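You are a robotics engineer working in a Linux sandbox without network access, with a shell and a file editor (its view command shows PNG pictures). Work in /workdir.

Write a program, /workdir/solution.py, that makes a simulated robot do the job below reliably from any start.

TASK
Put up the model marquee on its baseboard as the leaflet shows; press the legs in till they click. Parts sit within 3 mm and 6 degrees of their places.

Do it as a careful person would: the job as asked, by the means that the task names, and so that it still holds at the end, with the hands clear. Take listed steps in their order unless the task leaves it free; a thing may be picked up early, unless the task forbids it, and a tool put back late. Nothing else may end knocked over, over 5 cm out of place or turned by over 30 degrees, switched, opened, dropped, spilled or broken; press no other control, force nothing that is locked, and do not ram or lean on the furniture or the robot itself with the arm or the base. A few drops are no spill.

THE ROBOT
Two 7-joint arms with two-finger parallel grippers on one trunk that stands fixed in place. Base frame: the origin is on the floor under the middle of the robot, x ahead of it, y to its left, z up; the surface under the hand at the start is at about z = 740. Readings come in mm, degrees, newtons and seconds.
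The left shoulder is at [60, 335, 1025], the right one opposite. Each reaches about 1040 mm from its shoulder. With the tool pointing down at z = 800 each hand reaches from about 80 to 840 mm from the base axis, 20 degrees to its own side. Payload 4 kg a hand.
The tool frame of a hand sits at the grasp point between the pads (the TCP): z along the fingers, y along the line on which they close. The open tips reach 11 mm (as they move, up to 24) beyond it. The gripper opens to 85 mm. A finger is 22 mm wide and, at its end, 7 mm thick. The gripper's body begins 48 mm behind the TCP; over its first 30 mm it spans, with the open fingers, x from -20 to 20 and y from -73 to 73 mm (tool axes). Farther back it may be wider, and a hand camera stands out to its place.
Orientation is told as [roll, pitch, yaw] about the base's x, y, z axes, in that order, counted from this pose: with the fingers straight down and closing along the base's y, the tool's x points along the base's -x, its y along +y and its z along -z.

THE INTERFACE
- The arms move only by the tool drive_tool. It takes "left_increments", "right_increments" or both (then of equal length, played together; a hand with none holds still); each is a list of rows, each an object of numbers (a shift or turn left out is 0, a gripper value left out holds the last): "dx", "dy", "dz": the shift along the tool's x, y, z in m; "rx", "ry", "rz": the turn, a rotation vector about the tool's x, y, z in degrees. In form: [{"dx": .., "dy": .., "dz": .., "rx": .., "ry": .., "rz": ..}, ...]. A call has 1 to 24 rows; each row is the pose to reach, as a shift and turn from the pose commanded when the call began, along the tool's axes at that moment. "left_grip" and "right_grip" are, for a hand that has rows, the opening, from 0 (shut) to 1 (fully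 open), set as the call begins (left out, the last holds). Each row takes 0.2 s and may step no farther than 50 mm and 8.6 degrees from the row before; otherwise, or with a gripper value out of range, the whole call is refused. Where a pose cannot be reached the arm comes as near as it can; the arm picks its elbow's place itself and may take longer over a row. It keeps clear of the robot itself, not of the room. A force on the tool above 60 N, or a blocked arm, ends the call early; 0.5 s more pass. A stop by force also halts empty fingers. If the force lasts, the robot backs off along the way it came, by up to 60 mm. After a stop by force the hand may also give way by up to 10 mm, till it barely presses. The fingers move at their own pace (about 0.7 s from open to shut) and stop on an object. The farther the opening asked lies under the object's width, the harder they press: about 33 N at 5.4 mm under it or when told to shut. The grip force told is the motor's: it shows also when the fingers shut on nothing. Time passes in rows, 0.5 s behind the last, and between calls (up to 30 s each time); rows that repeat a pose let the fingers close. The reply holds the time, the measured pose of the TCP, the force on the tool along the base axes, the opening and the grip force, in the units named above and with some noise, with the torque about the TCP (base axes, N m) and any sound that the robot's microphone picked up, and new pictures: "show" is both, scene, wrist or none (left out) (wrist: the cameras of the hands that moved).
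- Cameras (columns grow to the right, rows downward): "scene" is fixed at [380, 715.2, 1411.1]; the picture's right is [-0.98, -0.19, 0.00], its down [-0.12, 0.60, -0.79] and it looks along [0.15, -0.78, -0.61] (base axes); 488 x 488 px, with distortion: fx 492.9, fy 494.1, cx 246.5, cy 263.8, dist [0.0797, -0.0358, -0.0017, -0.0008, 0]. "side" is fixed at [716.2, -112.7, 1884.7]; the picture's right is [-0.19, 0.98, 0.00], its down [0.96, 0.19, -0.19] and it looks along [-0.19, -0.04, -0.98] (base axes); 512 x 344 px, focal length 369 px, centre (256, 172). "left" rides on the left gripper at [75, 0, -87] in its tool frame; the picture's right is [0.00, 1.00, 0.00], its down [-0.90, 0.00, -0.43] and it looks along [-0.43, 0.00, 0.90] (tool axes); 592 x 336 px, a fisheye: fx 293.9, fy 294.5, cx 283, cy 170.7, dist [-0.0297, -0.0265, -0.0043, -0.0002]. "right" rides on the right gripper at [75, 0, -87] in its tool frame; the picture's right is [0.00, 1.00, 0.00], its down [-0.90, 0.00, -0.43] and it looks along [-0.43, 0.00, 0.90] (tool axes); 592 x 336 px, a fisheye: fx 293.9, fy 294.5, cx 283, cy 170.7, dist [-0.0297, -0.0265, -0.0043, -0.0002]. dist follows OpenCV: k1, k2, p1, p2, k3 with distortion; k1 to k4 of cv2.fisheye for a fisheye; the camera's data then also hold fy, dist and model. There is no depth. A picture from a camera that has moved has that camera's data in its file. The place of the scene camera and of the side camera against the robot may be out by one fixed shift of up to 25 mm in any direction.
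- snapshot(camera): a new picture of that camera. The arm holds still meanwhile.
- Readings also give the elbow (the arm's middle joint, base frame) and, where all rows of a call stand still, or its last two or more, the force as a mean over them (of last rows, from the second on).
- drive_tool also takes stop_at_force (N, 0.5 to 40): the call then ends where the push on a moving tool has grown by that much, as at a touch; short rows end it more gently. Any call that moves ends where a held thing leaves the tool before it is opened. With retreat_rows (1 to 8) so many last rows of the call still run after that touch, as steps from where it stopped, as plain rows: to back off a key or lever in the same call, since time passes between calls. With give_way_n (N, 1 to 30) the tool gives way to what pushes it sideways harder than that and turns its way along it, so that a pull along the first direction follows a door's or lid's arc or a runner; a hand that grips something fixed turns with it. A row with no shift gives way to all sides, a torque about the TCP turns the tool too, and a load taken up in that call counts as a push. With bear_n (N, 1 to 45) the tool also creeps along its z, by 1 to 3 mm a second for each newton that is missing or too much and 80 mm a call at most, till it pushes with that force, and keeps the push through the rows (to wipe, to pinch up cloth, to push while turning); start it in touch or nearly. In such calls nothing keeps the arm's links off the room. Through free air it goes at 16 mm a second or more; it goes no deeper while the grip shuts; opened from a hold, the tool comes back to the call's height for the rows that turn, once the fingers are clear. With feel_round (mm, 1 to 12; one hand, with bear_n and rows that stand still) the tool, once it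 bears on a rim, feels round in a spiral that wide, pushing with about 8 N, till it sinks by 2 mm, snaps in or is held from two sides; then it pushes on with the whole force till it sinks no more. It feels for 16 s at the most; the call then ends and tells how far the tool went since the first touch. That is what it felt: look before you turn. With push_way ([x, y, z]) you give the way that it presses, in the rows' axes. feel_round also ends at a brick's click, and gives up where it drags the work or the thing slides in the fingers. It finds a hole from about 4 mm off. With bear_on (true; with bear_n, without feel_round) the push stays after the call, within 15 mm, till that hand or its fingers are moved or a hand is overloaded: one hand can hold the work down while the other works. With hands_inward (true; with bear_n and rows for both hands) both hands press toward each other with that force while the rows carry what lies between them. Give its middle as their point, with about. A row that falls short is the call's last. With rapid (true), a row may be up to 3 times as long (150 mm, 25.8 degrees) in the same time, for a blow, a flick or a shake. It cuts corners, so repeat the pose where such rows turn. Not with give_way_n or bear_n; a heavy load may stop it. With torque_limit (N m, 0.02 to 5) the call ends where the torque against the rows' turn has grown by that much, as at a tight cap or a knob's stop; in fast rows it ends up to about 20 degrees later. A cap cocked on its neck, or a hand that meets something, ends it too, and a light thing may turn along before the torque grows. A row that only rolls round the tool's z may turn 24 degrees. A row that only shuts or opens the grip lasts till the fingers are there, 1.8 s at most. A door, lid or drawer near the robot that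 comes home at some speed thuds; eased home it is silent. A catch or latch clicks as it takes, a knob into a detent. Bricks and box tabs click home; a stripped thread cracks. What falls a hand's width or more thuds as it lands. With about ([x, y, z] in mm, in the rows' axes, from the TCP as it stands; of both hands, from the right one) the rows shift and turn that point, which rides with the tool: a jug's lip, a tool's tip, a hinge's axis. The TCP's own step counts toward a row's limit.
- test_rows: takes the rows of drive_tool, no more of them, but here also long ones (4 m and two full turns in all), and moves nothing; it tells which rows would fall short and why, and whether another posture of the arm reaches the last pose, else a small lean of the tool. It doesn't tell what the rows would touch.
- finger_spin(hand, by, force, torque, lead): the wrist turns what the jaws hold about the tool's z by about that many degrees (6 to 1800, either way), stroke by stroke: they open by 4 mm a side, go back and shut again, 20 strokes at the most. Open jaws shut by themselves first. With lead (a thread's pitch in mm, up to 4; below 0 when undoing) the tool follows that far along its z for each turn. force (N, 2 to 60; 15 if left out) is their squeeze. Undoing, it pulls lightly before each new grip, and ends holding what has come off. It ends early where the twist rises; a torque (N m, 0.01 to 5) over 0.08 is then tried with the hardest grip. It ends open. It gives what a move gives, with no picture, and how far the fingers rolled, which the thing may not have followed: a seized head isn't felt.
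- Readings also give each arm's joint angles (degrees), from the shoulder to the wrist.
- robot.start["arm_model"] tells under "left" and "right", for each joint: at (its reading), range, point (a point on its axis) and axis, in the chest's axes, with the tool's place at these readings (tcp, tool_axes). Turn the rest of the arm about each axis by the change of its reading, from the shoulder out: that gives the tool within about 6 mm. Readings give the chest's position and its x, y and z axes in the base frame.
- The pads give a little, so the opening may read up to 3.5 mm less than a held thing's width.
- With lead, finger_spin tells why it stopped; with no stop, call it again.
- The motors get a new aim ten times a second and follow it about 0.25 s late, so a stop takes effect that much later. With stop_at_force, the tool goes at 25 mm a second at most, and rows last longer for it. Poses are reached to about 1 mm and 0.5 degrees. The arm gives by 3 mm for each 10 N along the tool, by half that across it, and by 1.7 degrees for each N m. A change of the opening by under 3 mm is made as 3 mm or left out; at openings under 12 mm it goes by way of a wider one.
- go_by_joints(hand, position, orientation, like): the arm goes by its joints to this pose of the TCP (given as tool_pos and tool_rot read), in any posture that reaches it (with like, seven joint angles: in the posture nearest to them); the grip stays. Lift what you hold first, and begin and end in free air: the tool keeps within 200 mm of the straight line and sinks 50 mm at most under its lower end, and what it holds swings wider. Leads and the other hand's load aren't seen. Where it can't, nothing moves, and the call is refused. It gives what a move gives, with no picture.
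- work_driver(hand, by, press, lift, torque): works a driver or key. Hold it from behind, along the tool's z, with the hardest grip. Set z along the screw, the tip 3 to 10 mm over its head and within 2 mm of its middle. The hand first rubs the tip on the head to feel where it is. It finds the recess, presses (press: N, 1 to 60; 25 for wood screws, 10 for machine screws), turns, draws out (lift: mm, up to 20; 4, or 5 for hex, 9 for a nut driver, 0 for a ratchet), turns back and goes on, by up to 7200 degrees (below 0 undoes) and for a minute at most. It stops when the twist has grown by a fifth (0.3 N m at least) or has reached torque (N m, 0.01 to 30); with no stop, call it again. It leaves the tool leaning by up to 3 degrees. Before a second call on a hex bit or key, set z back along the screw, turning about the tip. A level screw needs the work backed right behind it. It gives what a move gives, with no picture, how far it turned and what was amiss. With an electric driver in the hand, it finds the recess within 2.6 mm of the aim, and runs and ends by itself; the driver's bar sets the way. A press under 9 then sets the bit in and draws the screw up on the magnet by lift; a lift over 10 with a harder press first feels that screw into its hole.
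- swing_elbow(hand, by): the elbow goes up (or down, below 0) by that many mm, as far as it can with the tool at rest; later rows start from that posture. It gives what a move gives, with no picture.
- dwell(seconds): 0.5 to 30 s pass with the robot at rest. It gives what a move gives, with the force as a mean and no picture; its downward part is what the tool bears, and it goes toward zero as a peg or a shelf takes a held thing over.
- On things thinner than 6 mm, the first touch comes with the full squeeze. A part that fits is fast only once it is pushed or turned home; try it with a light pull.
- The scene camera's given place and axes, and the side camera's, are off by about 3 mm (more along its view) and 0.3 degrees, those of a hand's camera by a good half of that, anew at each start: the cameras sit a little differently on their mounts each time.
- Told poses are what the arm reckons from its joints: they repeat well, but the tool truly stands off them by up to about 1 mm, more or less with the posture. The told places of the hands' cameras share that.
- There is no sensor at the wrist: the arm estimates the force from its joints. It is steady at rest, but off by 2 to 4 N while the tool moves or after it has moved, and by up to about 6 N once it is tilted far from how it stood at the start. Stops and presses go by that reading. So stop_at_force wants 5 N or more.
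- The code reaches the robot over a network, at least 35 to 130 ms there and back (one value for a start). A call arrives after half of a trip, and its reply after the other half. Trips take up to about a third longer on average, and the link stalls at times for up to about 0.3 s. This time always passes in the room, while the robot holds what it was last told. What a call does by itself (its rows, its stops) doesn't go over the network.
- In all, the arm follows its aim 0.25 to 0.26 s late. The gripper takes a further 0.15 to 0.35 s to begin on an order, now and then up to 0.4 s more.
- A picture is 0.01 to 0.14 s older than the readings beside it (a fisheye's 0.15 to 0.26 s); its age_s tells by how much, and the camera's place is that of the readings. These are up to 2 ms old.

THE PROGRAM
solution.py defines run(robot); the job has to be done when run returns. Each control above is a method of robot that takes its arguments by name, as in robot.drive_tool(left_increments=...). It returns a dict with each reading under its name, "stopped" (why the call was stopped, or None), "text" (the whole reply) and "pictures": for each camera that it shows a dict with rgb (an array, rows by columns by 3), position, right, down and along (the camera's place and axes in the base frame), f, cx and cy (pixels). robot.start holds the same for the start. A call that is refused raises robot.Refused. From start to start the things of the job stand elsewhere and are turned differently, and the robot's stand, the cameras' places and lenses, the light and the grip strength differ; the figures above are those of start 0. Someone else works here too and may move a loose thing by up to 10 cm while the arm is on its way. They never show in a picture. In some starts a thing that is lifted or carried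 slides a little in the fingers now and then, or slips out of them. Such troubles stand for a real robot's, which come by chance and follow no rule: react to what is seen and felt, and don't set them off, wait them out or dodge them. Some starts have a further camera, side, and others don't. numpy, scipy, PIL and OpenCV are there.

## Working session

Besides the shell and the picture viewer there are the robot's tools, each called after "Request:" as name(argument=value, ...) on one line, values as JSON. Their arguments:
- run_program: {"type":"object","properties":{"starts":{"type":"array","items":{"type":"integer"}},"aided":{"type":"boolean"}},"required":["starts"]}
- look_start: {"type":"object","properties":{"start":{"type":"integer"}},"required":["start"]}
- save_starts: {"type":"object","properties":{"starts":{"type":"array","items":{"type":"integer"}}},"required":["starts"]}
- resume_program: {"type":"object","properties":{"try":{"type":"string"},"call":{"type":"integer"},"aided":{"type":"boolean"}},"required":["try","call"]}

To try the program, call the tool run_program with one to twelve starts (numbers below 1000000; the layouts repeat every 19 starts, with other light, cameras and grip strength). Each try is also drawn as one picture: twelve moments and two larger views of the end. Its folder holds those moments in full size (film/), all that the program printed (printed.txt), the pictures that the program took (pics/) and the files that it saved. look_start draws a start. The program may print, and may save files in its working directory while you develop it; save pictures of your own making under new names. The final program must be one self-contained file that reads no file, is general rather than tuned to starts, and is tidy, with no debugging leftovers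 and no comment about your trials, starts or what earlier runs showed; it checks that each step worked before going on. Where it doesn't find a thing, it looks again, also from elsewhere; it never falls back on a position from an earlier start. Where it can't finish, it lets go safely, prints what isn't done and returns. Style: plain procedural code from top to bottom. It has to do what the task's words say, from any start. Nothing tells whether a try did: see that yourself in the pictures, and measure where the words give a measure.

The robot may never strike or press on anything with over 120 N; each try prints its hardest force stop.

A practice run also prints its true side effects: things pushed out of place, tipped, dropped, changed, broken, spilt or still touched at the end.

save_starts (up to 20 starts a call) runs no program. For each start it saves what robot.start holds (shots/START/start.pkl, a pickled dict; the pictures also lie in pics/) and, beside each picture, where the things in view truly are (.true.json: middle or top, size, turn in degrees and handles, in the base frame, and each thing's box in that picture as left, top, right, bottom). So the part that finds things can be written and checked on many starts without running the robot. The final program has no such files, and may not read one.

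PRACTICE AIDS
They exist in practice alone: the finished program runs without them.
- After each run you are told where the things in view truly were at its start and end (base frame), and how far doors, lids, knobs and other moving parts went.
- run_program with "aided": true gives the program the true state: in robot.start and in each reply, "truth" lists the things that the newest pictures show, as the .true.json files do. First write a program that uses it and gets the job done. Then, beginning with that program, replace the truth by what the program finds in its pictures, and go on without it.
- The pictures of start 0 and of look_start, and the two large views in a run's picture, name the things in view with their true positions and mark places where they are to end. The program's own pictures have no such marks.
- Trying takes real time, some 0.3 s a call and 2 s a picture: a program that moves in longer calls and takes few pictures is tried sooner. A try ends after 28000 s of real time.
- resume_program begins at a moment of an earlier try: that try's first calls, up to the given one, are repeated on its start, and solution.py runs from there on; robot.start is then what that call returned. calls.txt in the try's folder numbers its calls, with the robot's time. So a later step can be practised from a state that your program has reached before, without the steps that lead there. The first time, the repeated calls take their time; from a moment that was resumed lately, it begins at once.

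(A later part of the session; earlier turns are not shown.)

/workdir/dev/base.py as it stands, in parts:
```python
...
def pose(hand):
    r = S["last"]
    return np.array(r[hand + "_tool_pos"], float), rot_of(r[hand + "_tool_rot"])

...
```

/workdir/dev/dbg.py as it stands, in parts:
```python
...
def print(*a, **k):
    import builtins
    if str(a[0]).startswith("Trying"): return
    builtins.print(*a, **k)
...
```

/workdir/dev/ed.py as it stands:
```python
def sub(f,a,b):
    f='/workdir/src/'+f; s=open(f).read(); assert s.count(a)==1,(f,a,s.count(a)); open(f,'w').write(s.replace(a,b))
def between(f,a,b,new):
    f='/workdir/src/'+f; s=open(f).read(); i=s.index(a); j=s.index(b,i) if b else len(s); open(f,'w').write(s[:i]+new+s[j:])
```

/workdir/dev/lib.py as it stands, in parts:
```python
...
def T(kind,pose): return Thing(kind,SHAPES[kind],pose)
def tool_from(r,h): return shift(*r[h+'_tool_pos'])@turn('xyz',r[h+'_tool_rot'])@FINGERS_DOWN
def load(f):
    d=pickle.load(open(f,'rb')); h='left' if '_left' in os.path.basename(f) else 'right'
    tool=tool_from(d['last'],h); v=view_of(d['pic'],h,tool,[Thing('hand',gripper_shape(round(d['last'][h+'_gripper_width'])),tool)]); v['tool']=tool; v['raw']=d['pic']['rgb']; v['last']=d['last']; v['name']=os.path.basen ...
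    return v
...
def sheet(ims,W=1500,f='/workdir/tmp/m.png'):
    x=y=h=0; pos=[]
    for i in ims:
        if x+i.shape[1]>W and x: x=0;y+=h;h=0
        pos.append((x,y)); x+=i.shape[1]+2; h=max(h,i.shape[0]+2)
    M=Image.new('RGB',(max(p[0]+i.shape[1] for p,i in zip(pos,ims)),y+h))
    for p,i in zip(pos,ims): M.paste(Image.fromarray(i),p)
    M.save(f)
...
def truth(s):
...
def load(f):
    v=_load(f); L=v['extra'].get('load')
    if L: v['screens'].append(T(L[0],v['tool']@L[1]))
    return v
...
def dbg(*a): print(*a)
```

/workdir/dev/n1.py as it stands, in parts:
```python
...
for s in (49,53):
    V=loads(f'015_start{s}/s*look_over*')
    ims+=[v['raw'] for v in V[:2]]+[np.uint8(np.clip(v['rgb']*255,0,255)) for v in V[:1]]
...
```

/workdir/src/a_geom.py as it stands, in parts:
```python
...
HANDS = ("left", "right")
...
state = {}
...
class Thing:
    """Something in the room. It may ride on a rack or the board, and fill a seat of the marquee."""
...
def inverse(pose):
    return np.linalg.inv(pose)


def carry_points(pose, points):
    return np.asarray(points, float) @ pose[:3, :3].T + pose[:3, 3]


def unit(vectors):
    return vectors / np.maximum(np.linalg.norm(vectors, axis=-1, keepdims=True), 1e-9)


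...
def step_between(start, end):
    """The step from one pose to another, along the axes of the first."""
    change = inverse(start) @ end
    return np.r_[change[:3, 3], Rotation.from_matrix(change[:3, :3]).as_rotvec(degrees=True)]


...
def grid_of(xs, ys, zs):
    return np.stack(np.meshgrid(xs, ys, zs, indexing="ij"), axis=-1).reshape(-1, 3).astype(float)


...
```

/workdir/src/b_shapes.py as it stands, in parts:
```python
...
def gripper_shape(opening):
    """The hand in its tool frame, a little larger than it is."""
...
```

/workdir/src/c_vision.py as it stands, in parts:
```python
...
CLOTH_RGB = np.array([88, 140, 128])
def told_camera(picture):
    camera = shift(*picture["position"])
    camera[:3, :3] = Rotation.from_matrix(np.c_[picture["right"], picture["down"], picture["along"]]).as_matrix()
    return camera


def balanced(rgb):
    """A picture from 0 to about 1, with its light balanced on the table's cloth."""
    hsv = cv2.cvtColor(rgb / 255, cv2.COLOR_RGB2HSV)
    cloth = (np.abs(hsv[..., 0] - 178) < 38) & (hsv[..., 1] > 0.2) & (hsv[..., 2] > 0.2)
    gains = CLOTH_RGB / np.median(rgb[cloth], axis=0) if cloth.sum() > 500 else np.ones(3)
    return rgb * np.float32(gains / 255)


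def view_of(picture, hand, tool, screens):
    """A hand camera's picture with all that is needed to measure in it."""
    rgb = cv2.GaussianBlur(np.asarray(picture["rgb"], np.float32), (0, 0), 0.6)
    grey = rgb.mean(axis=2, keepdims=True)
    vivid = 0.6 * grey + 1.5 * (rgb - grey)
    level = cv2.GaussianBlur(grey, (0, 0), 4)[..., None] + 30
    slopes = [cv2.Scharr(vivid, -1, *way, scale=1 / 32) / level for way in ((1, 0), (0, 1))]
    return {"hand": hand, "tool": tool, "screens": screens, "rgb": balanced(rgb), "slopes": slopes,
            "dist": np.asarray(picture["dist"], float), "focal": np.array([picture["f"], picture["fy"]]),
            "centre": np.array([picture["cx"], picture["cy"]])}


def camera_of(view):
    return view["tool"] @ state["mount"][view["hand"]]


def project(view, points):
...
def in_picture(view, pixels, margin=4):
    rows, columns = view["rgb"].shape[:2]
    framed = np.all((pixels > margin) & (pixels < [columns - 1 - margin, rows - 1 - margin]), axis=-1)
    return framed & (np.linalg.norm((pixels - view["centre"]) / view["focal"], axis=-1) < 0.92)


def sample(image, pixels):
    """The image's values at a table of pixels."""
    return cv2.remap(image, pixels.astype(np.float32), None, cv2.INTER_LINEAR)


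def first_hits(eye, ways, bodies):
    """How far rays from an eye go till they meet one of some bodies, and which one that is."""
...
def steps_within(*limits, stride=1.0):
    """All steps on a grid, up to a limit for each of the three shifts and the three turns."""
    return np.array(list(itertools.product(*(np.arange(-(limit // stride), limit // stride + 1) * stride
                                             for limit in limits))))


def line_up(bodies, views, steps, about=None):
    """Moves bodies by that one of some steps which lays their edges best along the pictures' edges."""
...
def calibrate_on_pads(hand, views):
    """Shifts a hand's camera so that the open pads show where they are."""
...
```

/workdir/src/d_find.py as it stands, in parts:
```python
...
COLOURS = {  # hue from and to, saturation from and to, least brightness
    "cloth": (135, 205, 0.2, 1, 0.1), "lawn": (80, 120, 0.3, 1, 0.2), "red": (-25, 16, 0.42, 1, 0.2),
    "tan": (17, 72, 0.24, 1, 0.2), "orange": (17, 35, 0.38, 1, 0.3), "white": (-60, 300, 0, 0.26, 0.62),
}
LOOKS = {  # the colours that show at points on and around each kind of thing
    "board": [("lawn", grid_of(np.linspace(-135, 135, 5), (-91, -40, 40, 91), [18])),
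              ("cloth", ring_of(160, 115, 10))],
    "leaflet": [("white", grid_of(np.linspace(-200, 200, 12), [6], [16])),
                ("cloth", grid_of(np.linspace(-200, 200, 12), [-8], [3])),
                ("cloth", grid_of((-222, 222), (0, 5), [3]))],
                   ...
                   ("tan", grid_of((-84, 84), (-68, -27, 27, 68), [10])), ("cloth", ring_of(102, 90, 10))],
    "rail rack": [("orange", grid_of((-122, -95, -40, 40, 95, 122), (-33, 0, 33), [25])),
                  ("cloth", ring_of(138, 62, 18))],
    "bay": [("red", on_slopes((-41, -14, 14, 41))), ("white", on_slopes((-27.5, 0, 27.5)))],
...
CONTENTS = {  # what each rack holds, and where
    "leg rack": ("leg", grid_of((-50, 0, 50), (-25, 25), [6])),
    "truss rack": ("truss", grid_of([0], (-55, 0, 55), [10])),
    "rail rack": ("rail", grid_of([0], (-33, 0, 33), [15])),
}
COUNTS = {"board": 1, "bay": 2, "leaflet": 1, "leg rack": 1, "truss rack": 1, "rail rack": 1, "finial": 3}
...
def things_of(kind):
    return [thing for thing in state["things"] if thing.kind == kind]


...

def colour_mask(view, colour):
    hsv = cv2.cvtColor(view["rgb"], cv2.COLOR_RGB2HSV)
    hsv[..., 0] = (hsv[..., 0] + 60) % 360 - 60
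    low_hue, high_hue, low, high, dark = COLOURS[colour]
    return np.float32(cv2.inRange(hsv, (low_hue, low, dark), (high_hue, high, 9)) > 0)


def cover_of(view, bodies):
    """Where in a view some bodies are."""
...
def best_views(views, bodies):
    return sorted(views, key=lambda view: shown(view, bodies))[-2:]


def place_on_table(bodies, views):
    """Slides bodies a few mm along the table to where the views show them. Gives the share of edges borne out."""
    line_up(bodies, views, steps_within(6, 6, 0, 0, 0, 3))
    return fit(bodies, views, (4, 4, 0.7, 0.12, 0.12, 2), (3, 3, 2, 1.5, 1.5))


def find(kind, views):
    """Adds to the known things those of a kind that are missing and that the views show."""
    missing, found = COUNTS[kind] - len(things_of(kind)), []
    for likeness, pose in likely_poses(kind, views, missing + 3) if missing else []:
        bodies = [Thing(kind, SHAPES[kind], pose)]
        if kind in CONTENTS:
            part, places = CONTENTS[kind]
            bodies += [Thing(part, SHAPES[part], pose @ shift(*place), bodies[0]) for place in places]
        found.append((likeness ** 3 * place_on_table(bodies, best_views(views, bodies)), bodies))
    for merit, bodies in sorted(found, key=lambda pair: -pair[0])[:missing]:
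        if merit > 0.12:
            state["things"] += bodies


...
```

View /workdir/tmp/m.png

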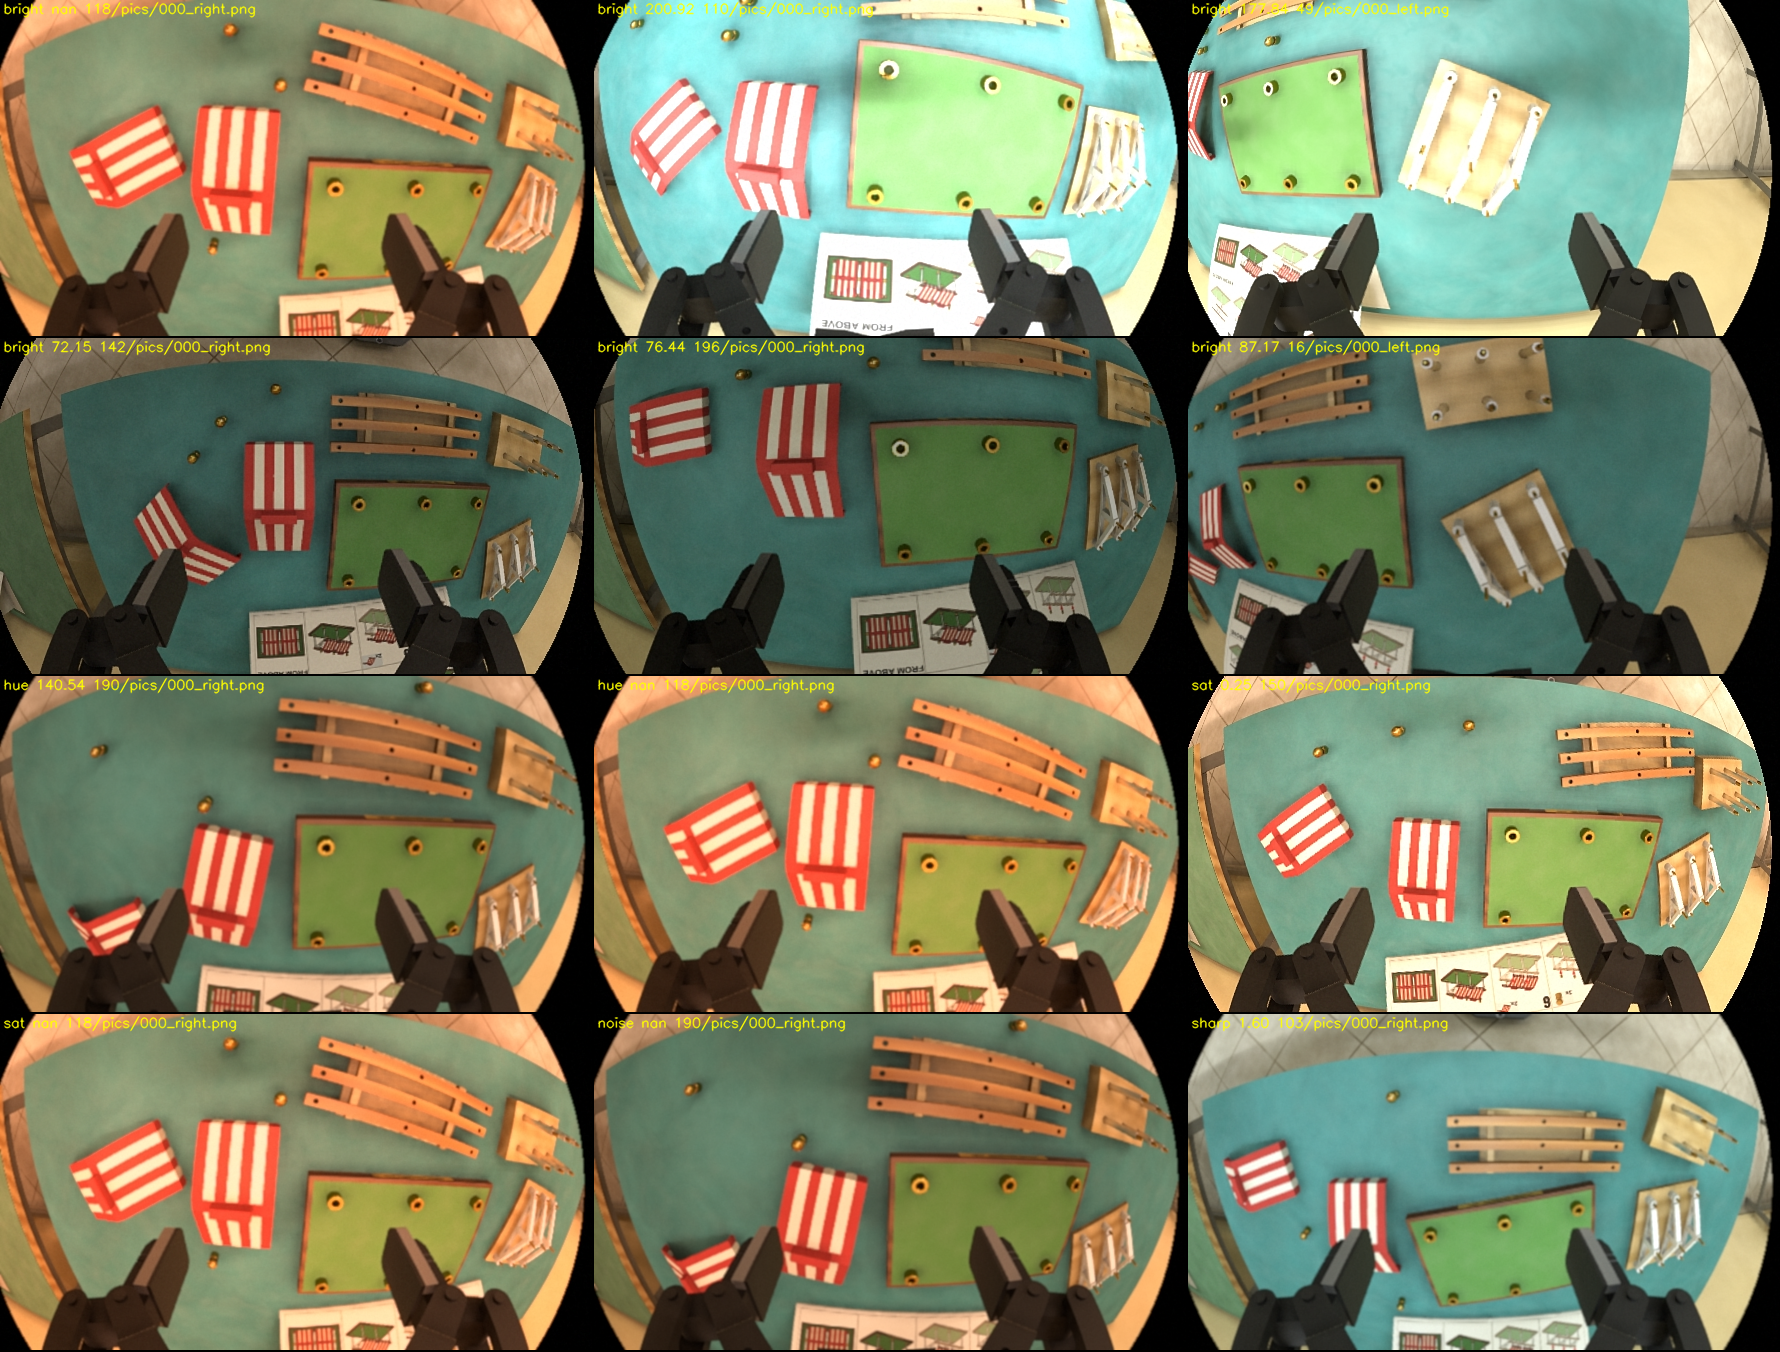

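```bash
cd /workdir/dev; python3 - <<'E'
from ed import *
between('c_vision.py','def balanced(rgb):','def view_of','''def balanced(rgb):
    """A picture from 0 to about 1, with its light balanced on the table's cloth, the most blue-green thing in it."""
    red, green, blue = np.log(cv2.GaussianBlur(rgb, (0, 0), 3) + 10).transpose(2, 0, 1)
    teal = (green + blue) / 2 - red
    lit = green > np.median(green) - 0.5
    cloth = lit & (teal > np.percentile(teal[lit], 96) - 0.2)
    return rgb * np.float32(CLOTH_RGB / 255 / (np.median(rgb[cloth], axis=0) + 1))


''')
E
cat > n3.py <<'E'
from lib import *
def start_views(s):
    d=pickle.load(open(f'/workdir/shots/{s}/start.pkl','rb')); V=[]
    for h in HANDS:
        tool=tool_from(d,h); p=d['pictures'][h]; state['mount'][h]=inverse(tool)@told_camera(p)
        v=view_of(p,h,tool,[Thing('hand',gripper_shape(85),tool)]); v['raw']=p['rgb']; V.append(v)
    return V
STARTS=sorted(int(s) for s in os.listdir('/workdir/shots'))
def true_world(s):
    return [T(k,p) for k,P in truth(s).items() for p in P]
if __name__=='__main__':
    D=collections.defaultdict(list)
    for s in STARTS:
        V=start_views(s); W=true_world(s)
        for v in V:
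            eye=camera_of(v)[:3,3]
            for t in W:
                for colour,pts in LOOKS.get(t.kind,[]):
                    P=carry_points(t.pose,pts); px=project(v,P); ok=in_picture(v,px)
                    L,_=first_hits(eye,unit(P-eye),W+v['screens']); ok&=L>np.linalg.norm(P-eye,axis=1)-9; ok&=unit(eye-P)[:,2]>0.85
                    if ok.sum()>3: D[t.kind,colour].append((s,v['hand'],sample(v['rgb'],px[None,ok])[0],sample(np.float32(v['raw']),px[None,ok])[0]))
    pickle.dump(D,open('/workdir/tmp/col.pk','wb'))
    for k,L in D.items():
        H=[cv2.cvtColor(l[2][None],cv2.COLOR_RGB2HSV)[0] for l in L]
        for h in H: h[:,0]=(h[:,0]+60)%360-60
        M=np.array([np.median(h,0) for h in H]); r=np.array([colour_mask({'rgb':l[2][None]},k[1]).mean() for l in L]); o=np.argsort(r)[:4]
        print(k,len(L),'H',np.percentile(M[:,0],[0,3,50,97,100]).round(),'S',np.percentile(M[:,1],[0,3,50,97,100]),'V',np.percentile(M[:,2],[0,3,50,100]),[(L[i][0],L[i][1][0],round(float(r[i]),2)) for i in o])
E
OMP_NUM_THREADS=1 python3 n3.py
```

```text
('finial', 'tan') 188 H [39. 40. 44. 54. 68.] S [0.35 0.44 0.58 0.7  0.73] V [0.32 0.41 0.56 0.79] [(1, 'r', 0.56), (1, 'r', 0.56), (9, 'r', 0.56), (9, 'r', 0.56)]
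('finial', 'cloth') 218 H [141. 162. 166. 168. 169.] S [0.32 0.33 0.36 0.38 0.4 ] V [0.41 0.45 0.51 0.61] [(152, 'l', 0.5), (171, 'r', 0.62), (114, 'r', 0.73), (0, 'l', 0.75)]
('rail rack', 'orange') 161 H [26. 27. 29. 43. 58.] S [0.27 0.33 0.5  0.55 0.57] V [0.56 0.65 0.77 0.91] [(53, 'r', 0.0), (110, 'r', 0.0), (111, 'l', 0.0), (188, 'r', 0.0)]
('rail rack', 'cloth') 123 H [164. 164. 166. 168. 171.] S [0.31 0.32 0.34 0.36 0.37] V [0.4  0.43 0.51 0.57] [(140, 'r', 0.91), (0, 'l', 1.0), (1, 'l', 1.0), (0, 'r', 1.0)]
('leg rack', 'tan') 97 H [34. 35. 38. 66. 76.] S [0.09 0.19 0.41 0.46 0.48] V [0.66 0.72 0.84 1.  ] [(113, 'l', 0.0), (166, 'l', 0.0), (189, 'l', 0.2), (127, 'l', 0.2)]
('leg rack', 'cloth') 104 H [159. 162. 165. 167. 168.] S [0.29 0.31 0.33 0.35 0.36] V [0.35 0.41 0.48 0.55] [(10, 'l', 0.82), (166, 'l', 0.88), (12, 'l', 0.89), (9, 'l', 0.9)]
('board', 'lawn') 133 H [ 94.  95.  97. 100. 101.] S [0.4  0.43 0.46 0.47 0.48] V [0.57 0.57 0.61 0.68] [(182, 'r', 0.93), (1, 'r', 1.0), (2, 'r', 1.0), (2, 'l', 1.0)]
('board', 'cloth') 128 H [165. 166. 168. 170. 171.] S [0.31 0.32 0.34 0.36 0.37] V [0.41 0.43 0.48 0.55] [(1, 'r', 1.0), (2, 'l', 1.0), (2, 'r', 1.0), (3, 'r', 1.0)]
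('truss rack', 'tan') 90 H [34. 35. 38. 69. 74.] S [0.16 0.19 0.39 0.45 0.47] V [0.67 0.71 0.83 0.93] [(188, 'l', 0.25), (169, 'l', 0.25), (166, 'l', 0.29), (49, 'l', 0.43)]
('truss rack', 'cloth') 96 H [165. 165. 167. 169. 170.] S [0.31 0.32 0.35 0.36 0.37] V [0.45 0.47 0.53 0.57] [(2, 'l', 1.0), (3, 'l', 1.0), (4, 'l', 1.0), (5, 'l', 1.0)]
('bay', 'red') 107 H [ 4.  4.  6.  8. 10.] S [0.39 0.51 0.68 0.72 0.73] V [0.6  0.66 0.79 0.9 ] [(2, 'r', 0.33), (4, 'r', 1.0), (4, 'r', 1.0), (5, 'r', 1.0)]
('bay', 'white') 90 H [ -1.  39.  71. 206. 214.] S [0.02 0.02 0.09 0.2  0.26] V [0.6  0.72 0.88 1.13] [(110, 'r', 0.0), (118, 'r', 0.83), (2, 'r', 1.0), (4, 'r', 1.0)]
('truss rack', 'white') 1 H [30. 30. 30. 30. 30.] S [0.05 0.05 0.05 0.05 0.05] V [0.99 0.99 0.99 0.99] [(165, 'l', 1.0)]
```

```bash
cd /workdir/dev; cat > n4.py <<'E'
from lib import *
D=pickle.load(open('/workdir/tmp/col.pk','rb'))
for k in [('rail rack','orange'),('leg rack','tan'),('truss rack','tan'),('bay','white')]:
    print(k); seen=set()
    for s,h,b,raw in D[k]:
        r=colour_mask({'rgb':b[None]},k[1]).mean()
        if r<0.8 and (s,h) not in seen:
            seen.add((s,h)); im=cv2.GaussianBlur(np.float32(Image.open(f'/workdir/shots/{s}/pics/000_{h}.png')),(0,0),0.6)
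            print('  ',s,h[0],round(r,2),np.median(raw,0).round(),np.median(cv2.cvtColor(b[None],cv2.COLOR_RGB2HSV)[0],0),np.percentile(im,99,axis=(0,1)).round())
E
OMP_NUM_THREADS=1 python3 n4.py
```

```text
('rail rack', 'orange')
   5 r 0.6 [253. 181. 116.] [33.17  0.47  0.75] [255. 252. 240.]
   7 l 0.5 [255. 197. 123.] [34.95  0.47  0.77] [255. 255. 254.]
   9 r 0.27 [175. 153. 116.] [42.85  0.29  0.56] [255. 250. 231.]
   53 r 0.0 [254. 209. 152.] [43.43  0.3   0.71] [254. 244. 245.]
   106 r 0.78 [216. 165. 115.] [31.34  0.47  0.71] [249. 246. 240.]
   110 r 0.0 [255. 254. 202.] [58.05  0.27  0.6 ] [255. 255. 255.]
   111 l 0.0 [254. 222. 153.] [43.95  0.4   0.66] [255. 255. 254.]
   111 r 0.44 [246. 185. 130.] [35.08  0.42  0.7 ] [252. 247. 236.]
   113 r 0.71 [221. 179. 133.] [32.92  0.4   0.73] [245. 237. 235.]
   118 r 0.22 [255. 159.  88.] [43.24  0.39  0.66] [255. 237. 189.]
   122 r 0.56 [255. 192. 122.] [34.46  0.46  0.7 ] [255. 255. 254.]
   124 l 0.14 [255. 215. 142.] [42.29  0.38  0.71] [255. 255. 251.]
   124 r 0.44 [232. 189. 137.] [33.46  0.4   0.78] [241. 241. 235.]
   150 r 0.22 [253. 174. 105.] [36.24  0.47  0.7 ] [255. 255. 236.]
   153 l 0.67 [139. 104.  69.] [30.96  0.47  0.61] [218. 192. 168.]
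   156 r 0.78 [246. 184. 136.] [31.51  0.43  0.79] [255. 250. 244.]
   162 l 0.5 [248. 221. 165.] [37.26  0.39  0.74] [252. 255. 254.]
   162 r 0.24 [249. 187. 139.] [39.52  0.37  0.67] [255. 254. 250.]
   167 l 0.2 [255. 224. 155.] [41.02  0.4   0.74] [255. 255. 255.]
   167 r 0.12 [251. 221. 163.] [48.43  0.32  0.67] [255. 255. 255.]
   169 l 0.75 [254. 195. 133.] [32.64  0.45  0.76] [255. 253. 240.]
   173 r 0.29 [233. 184. 132.] [41.05  0.34  0.64] [255. 255. 254.]
   188 r 0.0 [255. 218. 157.] [45.46  0.29  0.67] [255. 255. 253.]
   189 r 0.2 [252. 201. 144.] [43.06  0.38  0.63] [255. 255. 254.]
   195 r 0.56 [253. 190. 135.] [33.93  0.47  0.74] [255. 255. 252.]
('leg rack', 'tan')
   111 l 0.7 [254. 243. 170.] [58.6   0.32  0.66] [255. 255. 254.]
   113 l 0.0 [255. 255. 232.] [46.46  0.09  0.73] [255. 255. 255.]
   114 l 0.73 [254. 236. 168.] [50.1   0.3   0.81] [255. 254. 233.]
   124 l 0.4 [255. 254. 198.] [75.83  0.19  0.75] [255. 255. 251.]
   127 l 0.2 [255. 254. 202.] [68.56  0.21  0.72] [255. 255. 254.]
   128 l 0.75 [255. 253. 197.] [56.61  0.27  0.78] [255. 255. 255.]
   162 l 0.5 [249. 251. 208.] [50.1   0.23  0.75] [252. 255. 254.]
   166 l 0.0 [250. 252. 212.] [62.34  0.19  0.72] [254. 255. 255.]
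   167 l 0.4 [255. 254. 206.] [58.75  0.21  0.74] [255. 255. 255.]
   174 l 0.62 [245. 225. 170.] [50.68  0.27  0.81] [248. 242. 231.]
   188 l 0.75 [253. 225. 153.] [51.38  0.3   0.73] [255. 251. 230.]
   189 l 0.2 [229. 230. 189.] [65.53  0.18  0.73] [253. 254. 249.]
('truss rack', 'tan')
   2 l 0.75 [253. 231. 165.] [49.76  0.29  0.78] [255. 255. 254.]
   7 l 0.75 [246. 227. 159.] [50.87  0.29  0.74] [255. 255. 254.]
   49 l 0.43 [254. 254. 218.] [70.06  0.16  0.67] [255. 255. 255.]
   53 l 0.5 [235. 233. 190.] [74.1  0.2  0.7] [244. 250. 254.]
   110 l 0.5 [254. 237. 190.] [45.75  0.31  0.8 ] [255. 255. 254.]
   111 l 0.75 [254. 255. 189.] [65.72  0.27  0.68] [255. 255. 254.]
   113 l 0.5 [254. 245. 190.] [44.93  0.25  0.73] [255. 255. 255.]
   124 l 0.5 [255. 252. 186.] [69.98  0.23  0.74] [255. 255. 251.]
   125 l 0.71 [248. 224. 161.] [49.93  0.31  0.83] [254. 251. 245.]
   127 l 0.5 [254. 249. 204.] [67.88  0.19  0.71] [255. 255. 254.]
   128 l 0.71 [254. 246. 188.] [53.21  0.3   0.77] [255. 255. 255.]
   135 l 0.75 [231. 215. 161.] [50.94  0.27  0.76] [235. 233. 229.]
   162 l 0.5 [250. 246. 200.] [47.89  0.27  0.75] [252. 255. 254.]
   166 l 0.29 [251. 249. 204.] [59.72  0.22  0.72] [254. 255. 255.]
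   167 l 0.5 [255. 252. 213.] [56.34  0.18  0.74] [255. 255. 255.]
   168 l 0.75 [250. 226. 183.] [50.54  0.25  0.78] [251. 236. 233.]
   169 l 0.25 [255. 247. 187.] [61.17  0.23  0.76] [255. 253. 240.]
   188 l 0.25 [254. 246. 182.] [65.98  0.21  0.75] [255. 251. 230.]
   189 l 0.75 [237. 222. 171.] [50.36  0.27  0.74] [253. 254. 249.]
('bay', 'white')
   110 r 0.0 [255. 254. 255.] [54.1   0.08  0.6 ] [255. 255. 255.]
```

```bash
cd /workdir/dev; python3 - <<'E'
from ed import *
sub('c_vision.py','''"rgb": balanced(rgb), "slopes": slopes,
            "dist": np.asarray(picture["dist"], float), "focal": np.array([picture["f"], picture["fy"]]),
            "centre": np.array([picture["cx"], picture["cy"]])}''','''"rgb": balanced(rgb), "slopes": slopes,
            "glare": (rgb[..., 0] > 228) & (rgb[..., 1] > 222), "dist": np.asarray(picture["dist"], float),
            "focal": np.array([picture["f"], picture["fy"]]), "centre": np.array([picture["cx"], picture["cy"]])}''')
sub('d_find.py','''    "cloth": (135, 205, 0.2, 1, 0.1), "lawn": (80, 120, 0.3, 1, 0.2), "red": (-25, 16, 0.42, 1, 0.2),
    "tan": (17, 72, 0.24, 1, 0.2), "orange": (17, 35, 0.38, 1, 0.3), "white": (-60, 300, 0, 0.26, 0.62),
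''','''    "cloth": (135, 205, 0.16, 1, 0.1), "lawn": (80, 120, 0.3, 1, 0.2), "red": (-25, 16, 0.33, 1, 0.2),
    "tan": (17, 78, 0.2, 1, 0.2), "white": (-60, 300, 0, 0.26, 0.62),
''')
sub('d_find.py','''    return np.float32(cv2.inRange(hsv, (low_hue, low, dark), (high_hue, high, 9)) > 0)
''','''    mask = cv2.inRange(hsv, (low_hue, low, dark), (high_hue, high, 9)) > 0
    return np.float32(mask | view["glare"] if colour in ("tan", "white") else mask)
''')
sub('d_find.py','''def colour_mask(view, colour):
''','''def colour_mask(view, colour):
    """Where a view shows a colour. What is overexposed may be any of the light ones."""
''')
sub('d_find.py','''    "rail rack": [("orange", grid_of((-122, -95, -40, 40, 95, 122), (-33, 0, 33), [25])),
''','''    "rail rack": [("tan", grid_of((-122, -108, -95, 0, 95, 108, 122), (-33, 0, 33), [25])),
''')
sub('d_find.py','''def place_on_table(bodies, views):
    """Slides bodies a few mm along the table to where the views show them. Gives the share of edges borne out."""
''','''def place_on_table(bodies, views, doubt=0):
    """Slides bodies along the table to where the views show them, by a few mm more than their place is in doubt.
    Gives the share of edges borne out."""
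    if doubt:
        line_up(bodies, views, steps_within(doubt, doubt, 0, 0, 0, doubt / 2, stride=2))
''')
sub('d_find.py','''        found.append((likeness ** 3 * place_on_table(bodies, best_views(views, bodies)), bodies))
''','''        share = place_on_table(bodies, best_views(views, bodies), 12 * (kind in CONTENTS))
        found.append((likeness ** 3 * share, bodies))
    dbg("find", kind, np.array([pair[0] for pair in found]))
''')
E
cat > n5.py <<'E'
from n3 import *
import lib
LOG={}
lib.dbg=lambda *a: LOG.__setitem__(a[1],a[2])
def judge(s,V,strict):
    state['things']=[]; out=[]
    for kind in COUNTS: find(kind,V)
    tr=truth(s)
    for kind in COUNTS:
        m=np.sort(LOG[kind])[::-1]; n=len(things_of(kind))
        if kind=='leaflet':
            if strict and not n: out.append(('MISS',kind,m))
            if strict and n: M[kind].append((m[n-1],m[n] if len(m)>n else 0))
            continue
        P=[p[:2,3] for p in tr[kind]]; bad=False
        for t in things_of(kind):
            e=min(np.linalg.norm(t.pose[:2,3]-p) for p in P)
            if e>8: out.append(('FALSE',kind,round(e),m)); bad=True
        for p in tr[kind]:
            if all(np.linalg.norm(t.pose[:2,3]-p[:2,3])>8 for t in things_of(kind)):
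                pts=carry_points(p,np.vstack([q for c,q in LOOKS[kind]]))
                vis=np.any([in_picture(v,project(v,pts))&(sample(cover_of(v,v['screens']),project(v,pts)[None])[0]<0.5) for v in V],axis=0).mean()
                if vis>0.9 or strict: out.append(('MISS',kind,p[:2,3],m))
                bad=True
        if n and not bad: M[kind].append((m[n-1],m[n] if len(m)>n else 0))
    return out
M=collections.defaultdict(list)
def report():
    for k,a in M.items(): a=np.array(a); print(k,len(a),'true',np.percentile(a[:,0],[0,5,50]),'false',np.percentile(a[:,1],[50,95,100]))
if __name__=='__main__':
    for s in STARTS[int(sys.argv[1])::2]:
        o=judge(s,start_views(s),False)
        if o: print(s,o,flush=True)
    report()
E
(OMP_NUM_THREADS=1 python3 n5.py 0 > ../tmp/n5a.txt 2>&1 &  OMP_NUM_THREADS=1 python3 n5.py 1 > ../tmp/n5b.txt 2>&1; wait); cat ../tmp/n5?.txt
```

```text
0 [('FALSE', 'bay', 11, array([0.28, 0.12, 0.04])), ('MISS', 'bay', array([ 741., -488.]), array([0.28, 0.12, 0.04])), ('MISS', 'finial', array([381., -26.]), array([0.26, 0.26, 0.11, 0.1 , 0.1 , 0.04]))]
2 [('FALSE', 'finial', 10, array([0.38, 0.34, 0.06, 0.05, 0.04, 0.03])), ('MISS', 'finial', array([ 320., -497.]), array([0.38, 0.34, 0.06, 0.05, 0.04, 0.03]))]
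8 [('FALSE', 'bay', 15, array([0.24, 0.19])), ('MISS', 'bay', array([ 534., -499.]), array([0.24, 0.19]))]
10 [('FALSE', 'finial', 235, array([0.36, 0.3 , 0.13, 0.11, 0.09, 0.09]))]
53 [('FALSE', 'finial', 628, array([0.37, 0.33, 0.31, 0.24, 0.17, 0.16])), ('MISS', 'finial', array([ 422., -328.]), array([0.37, 0.33, 0.31, 0.24, 0.17, 0.16]))]
107 [('FALSE', 'bay', 18, array([0.36, 0.23])), ('MISS', 'bay', array([ 695., -535.]), array([0.36, 0.23]))]
115 [('FALSE', 'finial', 104, array([0.37, 0.28, 0.14, 0.13, 0.1 , 0.08])), ('MISS', 'finial', array([ 446., -325.]), array([0.37, 0.28, 0.14, 0.13, 0.1 , 0.08]))]
117 [('MISS', 'bay', array([ 737., -297.]), array([0.62, 0.02]))]
119 [('FALSE', 'finial', 688, array([0.33, 0.29, 0.22, 0.21, 0.13, 0.12])), ('MISS', 'finial', array([ 426., -336.]), array([0.33, 0.29, 0.22, 0.21, 0.13, 0.12]))]
125 [('FALSE', 'finial', 550, array([0.38, 0.16, 0.12, 0.04, 0.04, 0.04]))]
129 [('FALSE', 'finial', 9, array([0.57, 0.42, 0.41, 0.22, 0.11, 0.07])), ('MISS', 'finial', array([ 356., -512.]), array([0.57, 0.42, 0.41, 0.22, 0.11, 0.07]))]
135 [('FALSE', 'finial', 115, array([0.16, 0.13, 0.13, 0.08, 0.06, 0.04])), ('FALSE', 'finial', 299, array([0.16, 0.13, 0.13, 0.08, 0.06, 0.04])), ('FALSE', 'finial', 580, array([0.16, 0.13, 0.13, 0.08, 0.06, 0.04]))]
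147 [('FALSE', 'finial', 9, array([0.35, 0.32, 0.22, 0.14, 0.12, 0.06]))]
151 [('FALSE', 'finial', 515, array([0.43, 0.18, 0.02, 0.  , 0.  , 0.  ]))]
153 [('FALSE', 'finial', 136, array([0.37, 0.18, 0.17, 0.09, 0.08, 0.06])), ('MISS', 'finial', array([ 446., -325.]), array([0.37, 0.18, 0.17, 0.09, 0.08, 0.06]))]
155 [('MISS', 'bay', array([ 737., -297.]), array([0.67, 0.03]))]
159 [('MISS', 'bay', array([ 658., -460.]), array([0.42])), ('FALSE', 'finial', 8, array([0.39, 0.2 , 0.12, 0.1 , 0.09, 0.08]))]
163 [('FALSE', 'finial', 48, array([0.14, 0.11, 0.11, 0.09, 0.06, 0.03])), ('MISS', 'finial', array([380., -52.]), array([0.14, 0.11, 0.11, 0.09, 0.06, 0.03]))]
171 [('MISS', 'bay', array([ 741., -488.]), array([0.39, 0.07]))]
185 [('FALSE', 'finial', 278, array([0.21, 0.18, 0.09, 0.06, 0.05, 0.05])), ('FALSE', 'finial', 280, array([0.21, 0.18, 0.09, 0.06, 0.05, 0.05]))]
193 [('MISS', 'bay', array([ 737., -297.]), array([0.55, 0.04]))]
197 [('FALSE', 'finial', 67, array([0.34, 0.2 , 0.12, 0.11, 0.09, 0.04]))]
board 60 true [0.16 0.25 0.37] false [0. 0. 0.]
leg rack 50 true [0.16 0.21 0.32] false [0.06 0.09 0.12]
truss rack 60 true [0.19 0.21 0.26] false [0.01 0.03 0.04]
rail rack 54 true [0.15 0.17 0.31] false [0.03 0.05 0.06]
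bay 42 true [0.15 0.24 0.42] false [0.   0.07 0.08]
finial 36 true [0.18 0.21 0.31] false [0.13 0.21 0.27]
7 [('FALSE', 'finial', 477, array([0.33, 0.22, 0.15, 0.15, 0.08, 0.05])), ('FALSE', 'finial', 443, array([0.33, 0.22, 0.15, 0.15, 0.08, 0.05]))]
9 [('MISS', 'finial', array([ 451., -458.]), array([0.21, 0.15, 0.11, 0.07, 0.03, 0.  ]))]
11 [('FALSE', 'bay', 14, array([0.6 , 0.16])), ('FALSE', 'finial', 84, array([0.42, 0.4 , 0.3 , 0.25, 0.21, 0.03]))]
49 [('FALSE', 'finial', 74, array([0.61, 0.22, 0.18, 0.18, 0.16, 0.04])), ('FALSE', 'finial', 423, array([0.61, 0.22, 0.18, 0.18, 0.16, 0.04]))]
100 [('FALSE', 'finial', 8, array([0.42, 0.3 , 0.27, 0.22, 0.17, 0.16])), ('MISS', 'finial', array([ 508., -470.]), array([0.42, 0.3 , 0.27, 0.22, 0.17, 0.16]))]
110 [('FALSE', 'finial', 626, array([0.42, 0.28, 0.19, 0.15, 0.15, 0.04])), ('FALSE', 'finial', 139, array([0.42, 0.28, 0.19, 0.15, 0.15, 0.04]))]
116 [('FALSE', 'finial', 396, array([0.14, 0.12, 0.11, 0.06, 0.06, 0.05])), ('FALSE', 'finial', 415, array([0.14, 0.12, 0.11, 0.06, 0.06, 0.05]))]
128 [('FALSE', 'finial', 275, array([0.23, 0.22, 0.2 , 0.1 , 0.09, 0.05])), ('FALSE', 'finial', 278, array([0.23, 0.22, 0.2 , 0.1 , 0.09, 0.05])), ('FALSE', 'finial', 964, array([0.23, 0.22, 0.2 , 0.1 , 0.09, 0.05]))]
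130 [('FALSE', 'finial', 512, array([0.36, 0.13, 0.06, 0.05, 0.05, 0.04]))]
144 [('FALSE', 'finial', 111, array([0.47, 0.29, 0.07, 0.05, 0.05, 0.  ]))]
146 [('FALSE', 'finial', 12, array([0.24, 0.22, 0.18, 0.15, 0.03, 0.03]))]
154 [('FALSE', 'rail rack', 32, array([0.13, 0.04, 0.03, 0.  ])), ('FALSE', 'finial', 11, array([0.37, 0.32, 0.18, 0.05, 0.04, 0.04]))]
158 [('FALSE', 'finial', 67, array([0.37, 0.19, 0.17, 0.16, 0.11, 0.04])), ('FALSE', 'finial', 496, array([0.37, 0.19, 0.17, 0.16, 0.11, 0.04]))]
160 [('MISS', 'bay', array([ 534., -499.]), array([0.11]))]
166 [('FALSE', 'finial', 272, array([0.29, 0.21, 0.18, 0.16, 0.13, 0.04])), ('FALSE', 'finial', 275, array([0.29, 0.21, 0.18, 0.16, 0.13, 0.04])), ('FALSE', 'finial', 952, array([0.29, 0.21, 0.18, 0.16, 0.13, 0.04]))]
168 [('FALSE', 'finial', 75, array([0.38, 0.29, 0.17, 0.11, 0.07, 0.05])), ('FALSE', 'finial', 292, array([0.38, 0.29, 0.17, 0.11, 0.07, 0.05]))]
170 [('FALSE', 'finial', 458, array([0.41, 0.15, 0.13, 0.1 , 0.06, 0.05])), ('FALSE', 'finial', 255, array([0.41, 0.15, 0.13, 0.1 , 0.06, 0.05]))]
180 [('FALSE', 'finial', 14, array([0.41, 0.33, 0.21, 0.08, 0.06, 0.04]))]
186 [('FALSE', 'finial', 623, array([0.36, 0.14, 0.08, 0.05, 0.04, 0.04]))]
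192 [('FALSE', 'finial', 12, array([0.51, 0.24, 0.14, 0.06, 0.06, 0.05])), ('FALSE', 'finial', 945, array([0.51, 0.24, 0.14, 0.06, 0.06, 0.05]))]
196 [('FALSE', 'finial', 304, array([0.4 , 0.28, 0.24, 0.19, 0.13, 0.06]))]
board 59 true [0.23 0.25 0.36] false [0. 0. 0.]
bay 40 true [0.14 0.19 0.44] false [0.   0.05 0.06]
leg rack 40 true [0.12 0.15 0.27] false [0.06 0.08 0.1 ]
truss rack 59 true [0.16 0.19 0.29] false [0.01 0.02 0.05]
rail rack 45 true [0.13 0.15 0.26] false [0.04 0.06 0.09]
finial 32 true [0.14 0.16 0.27] false [0.14 0.26 0.32]
```

```bash
cd /workdir/dev; cat > n6.py <<'E'
from n5 import *
def augment(rgb,a,rng):
    x=np.float32(rgb); b=balanced(cv2.GaussianBlur(x,(0,0),0.6)); g=b.sum((0,1))*255/x.sum((0,1))
    x=x*g; grey=x.mean(2,keepdims=True); x=grey+(x-grey)*a['sat']
    x=x*a['gain']*a['cast']
    if a['blur']>0.3: x=cv2.GaussianBlur(x,(0,0),a['blur'])
    x=np.minimum(x,255)+rng.normal(size=x.shape)*a['noise']
    return np.uint8(np.clip(x,0,255))
def survey_views(run,rng=None,n=4):
    V=[]; A={h:dict(gain=rng.choice([0.6,1,1.3,1.5,1.7]),cast=np.exp(np.array([1,0,-1])*rng.uniform(-0.2,0.25)+rng.normal(size=3)*0.03),sat=rng.uniform(0.85,1.15),blur=rng.uniform(0,0.9),noise=rng.uniform(0,4)) for h in HANDS} if rng else None
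    for f in sorted(glob.glob(run+'/s*look_over*'))[:n]:
        v=load(f)
        if rng:
            p=dict(v['extra']['pic']); p['rgb']=augment(p['rgb'],A[v['hand']],rng); v.update(view_of(p,v['hand'],v['tool'],v['screens'])); v['raw']=p['rgb']
        V.append(v); state['mount'][v['hand']]=inverse(v['tool'])@told_camera(v['extra']['pic'])
    state['things']=[]
    for h in HANDS: calibrate_on_pads(h,V)
    return V,A
RUNS=[r for r in sorted(glob.glob('/workdir/runs/0[1-9]*')) if glob.glob(r+'/s*look_over*')]
if __name__=='__main__':
    for run in RUNS[int(sys.argv[1])::2]:
        s=int(run.split('start')[1])
        for k in map(int,sys.argv[2:]):
            V,A=survey_views(run,k and np.random.default_rng(s*10+k) or None)
            o=judge(s,V,True)
            if o: print(run[-11:],k,A and [float(A[h]['gain']) for h in HANDS],o,flush=True)
    report()
E
(OMP_NUM_THREADS=1 python3 n6.py 0 0 1 2 > ../tmp/n5a.txt 2>&1 &  OMP_NUM_THREADS=1 python3 n6.py 1 0 1 2 > ../tmp/n5b.txt 2>&1; wait); cat ../tmp/n5?.txt | sed 's/array//g'
```

```text
011_start30 2 [1.7, 1.5] [('MISS', 'finial', ([380., -52.]), ([0.32, 0.28, 0.03, 0.03, 0.02, 0.01]))]
012_start38 1 [1.5, 1.7] [('MISS', 'finial', ([381., -26.]), ([0.49, 0.08, 0.05, 0.02, 0.02, 0.02])), ('MISS', 'finial', ([ 531., -281.]), ([0.49, 0.08, 0.05, 0.02, 0.02, 0.02]))]
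012_start40 2 [1.5, 1.0] [('MISS', 'leg rack', ([309.5, 185. ]), ([0.05, 0.05, 0.02, 0.01])), ('MISS', 'rail rack', ([315., -52.]), ([0.05, 0.05, 0.03, 0.03])), ('MISS', 'finial', ([ 288., -254.]), ([0.4 , 0.22, 0.11, 0.09, 0.04, 0.02]))]
012_start46 2 [1.5, 1.7] [('MISS', 'finial', ([ 815., -250.]), ([0.07, 0.05, 0.05, 0.01, 0.01, 0.01])), ('MISS', 'finial', ([ 423., -215.]), ([0.07, 0.05, 0.05, 0.01, 0.01, 0.01])), ('MISS', 'finial', ([ 650., -414.]), ([0.07, 0.05, 0.05, 0.01, 0.01, 0.01]))]
board 48 true [0.32 0.36 0.44] false [0. 0. 0.]
bay 48 true [0.27 0.33 0.49] false [0.   0.03 0.04]
leaflet 48 true [0.31 0.34 0.42] false [0.16 0.21 0.23]
leg rack 47 true [0.21 0.22 0.31] false [0.07 0.09 0.09]
truss rack 48 true [0.19 0.21 0.32] false [0.02 0.04 0.06]
rail rack 47 true [0.22 0.25 0.3 ] false [0.03 0.05 0.07]
finial 44 true [0.17 0.19 0.31] false [0.05 0.12 0.15]
010_start24 2 [1.5, 0.6] [('MISS', 'leg rack', ([341. , 303.5]), ([0.06, 0.05, 0.02, 0.01])), ('MISS', 'finial', ([ 705., -243.]), ([0.27, 0.06, 0.04, 0.04, 0.03, 0.03])), ('MISS', 'finial', ([ 426., -336.]), ([0.27, 0.06, 0.04, 0.04, 0.03, 0.03]))]
010_start27 1 [1.7, 1.5] [('MISS', 'leg rack', ([449.5, 244. ]), ([0.06, 0.03, 0.01, 0.01])), ('MISS', 'finial', ([ 815., -250.]), ([0.06, 0.05, 0.02, 0.02, 0.01, 0.01])), ('MISS', 'finial', ([ 423., -215.]), ([0.06, 0.05, 0.02, 0.02, 0.01, 0.01])), ('MISS', 'finial', ([ 650., -414.]), ([0.06, 0.05, 0.02, 0.02, 0.01, 0.01]))]
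011_start35 2 [1.0, 1.0] [('MISS', 'leg rack', ([395., 287.]), ([0.11, 0.05, 0.04, 0.03]))]
011_start37 1 [1.7, 1.0] [('MISS', 'leg rack', ([383.5, 343. ]), ([0.07, 0.06, 0.04, 0.04])), ('MISS', 'truss rack', ([587., 353.]), ([0.06, 0.05, 0.05, 0.04])), ('MISS', 'rail rack', ([346.,  99.]), ([0.06, 0.06, 0.05, 0.05])), ('FALSE', 'finial', 655, ([0.67, 0.16, 0.15, 0.08, 0.04, 0.04])), ('FALSE', 'finial', 656, ([0.67, 0.16, 0.15, 0.08, 0.04, 0.04])), ('MISS', 'finial', ([ 364., -245.]), ([0.67, 0.16, 0.15, 0.08, 0.04, 0.04])), ('MISS', 'finial', ([ 445., -339.]), ([0.67, 0.16, 0.15, 0.08, 0.04, 0.04]))]
015_start49 1 [1.0, 1.5] [('MISS', 'leg rack', ([301.5, 183. ]), ([0.05, 0.05, 0.03, 0.02])), ('MISS', 'truss rack', ([549.33, 232.  ]), ([], dtype=float64))]
015_start53 0 None [('MISS', 'leg rack', ([356.5, 245. ]), ([0.05, 0.04, 0.04, 0.03]))]
015_start53 2 [1.5, 0.6] [('MISS', 'leg rack', ([356.5, 245. ]), ([0.04, 0.03, 0.02])), ('MISS', 'truss rack', ([589.67, 222.  ]), ([], dtype=float64))]
board 48 true [0.33 0.35 0.47] false [0. 0. 0.]
bay 48 true [0.17 0.25 0.51] false [0. 0. 0.]
leaflet 48 true [0.14 0.31 0.4 ] false [0.15 0.21 0.22]
leg rack 41 true [0.27 0.28 0.35] false [0.07 0.08 0.09]
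truss rack 45 true [0.18 0.21 0.32] false [0.02 0.03 0.05]
rail rack 47 true [0.21 0.22 0.34] false [0.03 0.06 0.07]
finial 45 true [0.17 0.2  0.31] false [0.05 0.12 0.14]
```

```bash
cd /workdir/dev; cat > n7.py <<'E'
from n6 import *
ims=[]
for run,k in (('015_start53',0),('011_start37',1),('011_start35',2),('012_start46',2)):
    s=int(run.split('start')[1]); V,A=survey_views('/workdir/runs/'+run,k and np.random.default_rng(s*10+k) or None)
    m=load(sorted(glob.glob(f'/workdir/runs/{run}/s*'))[-2])['extra']['mount']
    print(run,[step_between(state['mount'][h],m[h]) for h in HANDS])
    v=V[1 if s!=46 else 3]
    ims+=[v['raw'],np.uint8(np.clip(v['rgb']*255,0,255)),np.uint8(255*np.dstack([colour_mask(v,c) for c in('tan','cloth','white')]))]
sheet(ims,1800)
E
OMP_NUM_THREADS=1 python3 n7.py
```

```text
015_start53 [array([-0.1 ,  0.01,  0.01,  0.02,  0.04, -0.05]), array([-0.23, -0.14,  0.1 , -0.13,  0.07, -0.03])]
011_start37 [array([-0.19, -0.09,  0.08, -0.16,  0.07,  0.05]), array([-0.24, -0.11,  0.16, -0.13,  0.11, -0.07])]
011_start35 [array([-0.6 , -0.61, -0.01, -0.27,  0.33, -0.08]), array([-0.2 ,  0.26, -0.1 ,  0.11,  0.1 ,  0.05])]
012_start46 [array([-0.52, -0.47,  0.17, -0.33,  0.16, -0.19]), array([-0.23, -0.17,  0.05, -0.2 ,  0.08, -0.01])]
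```

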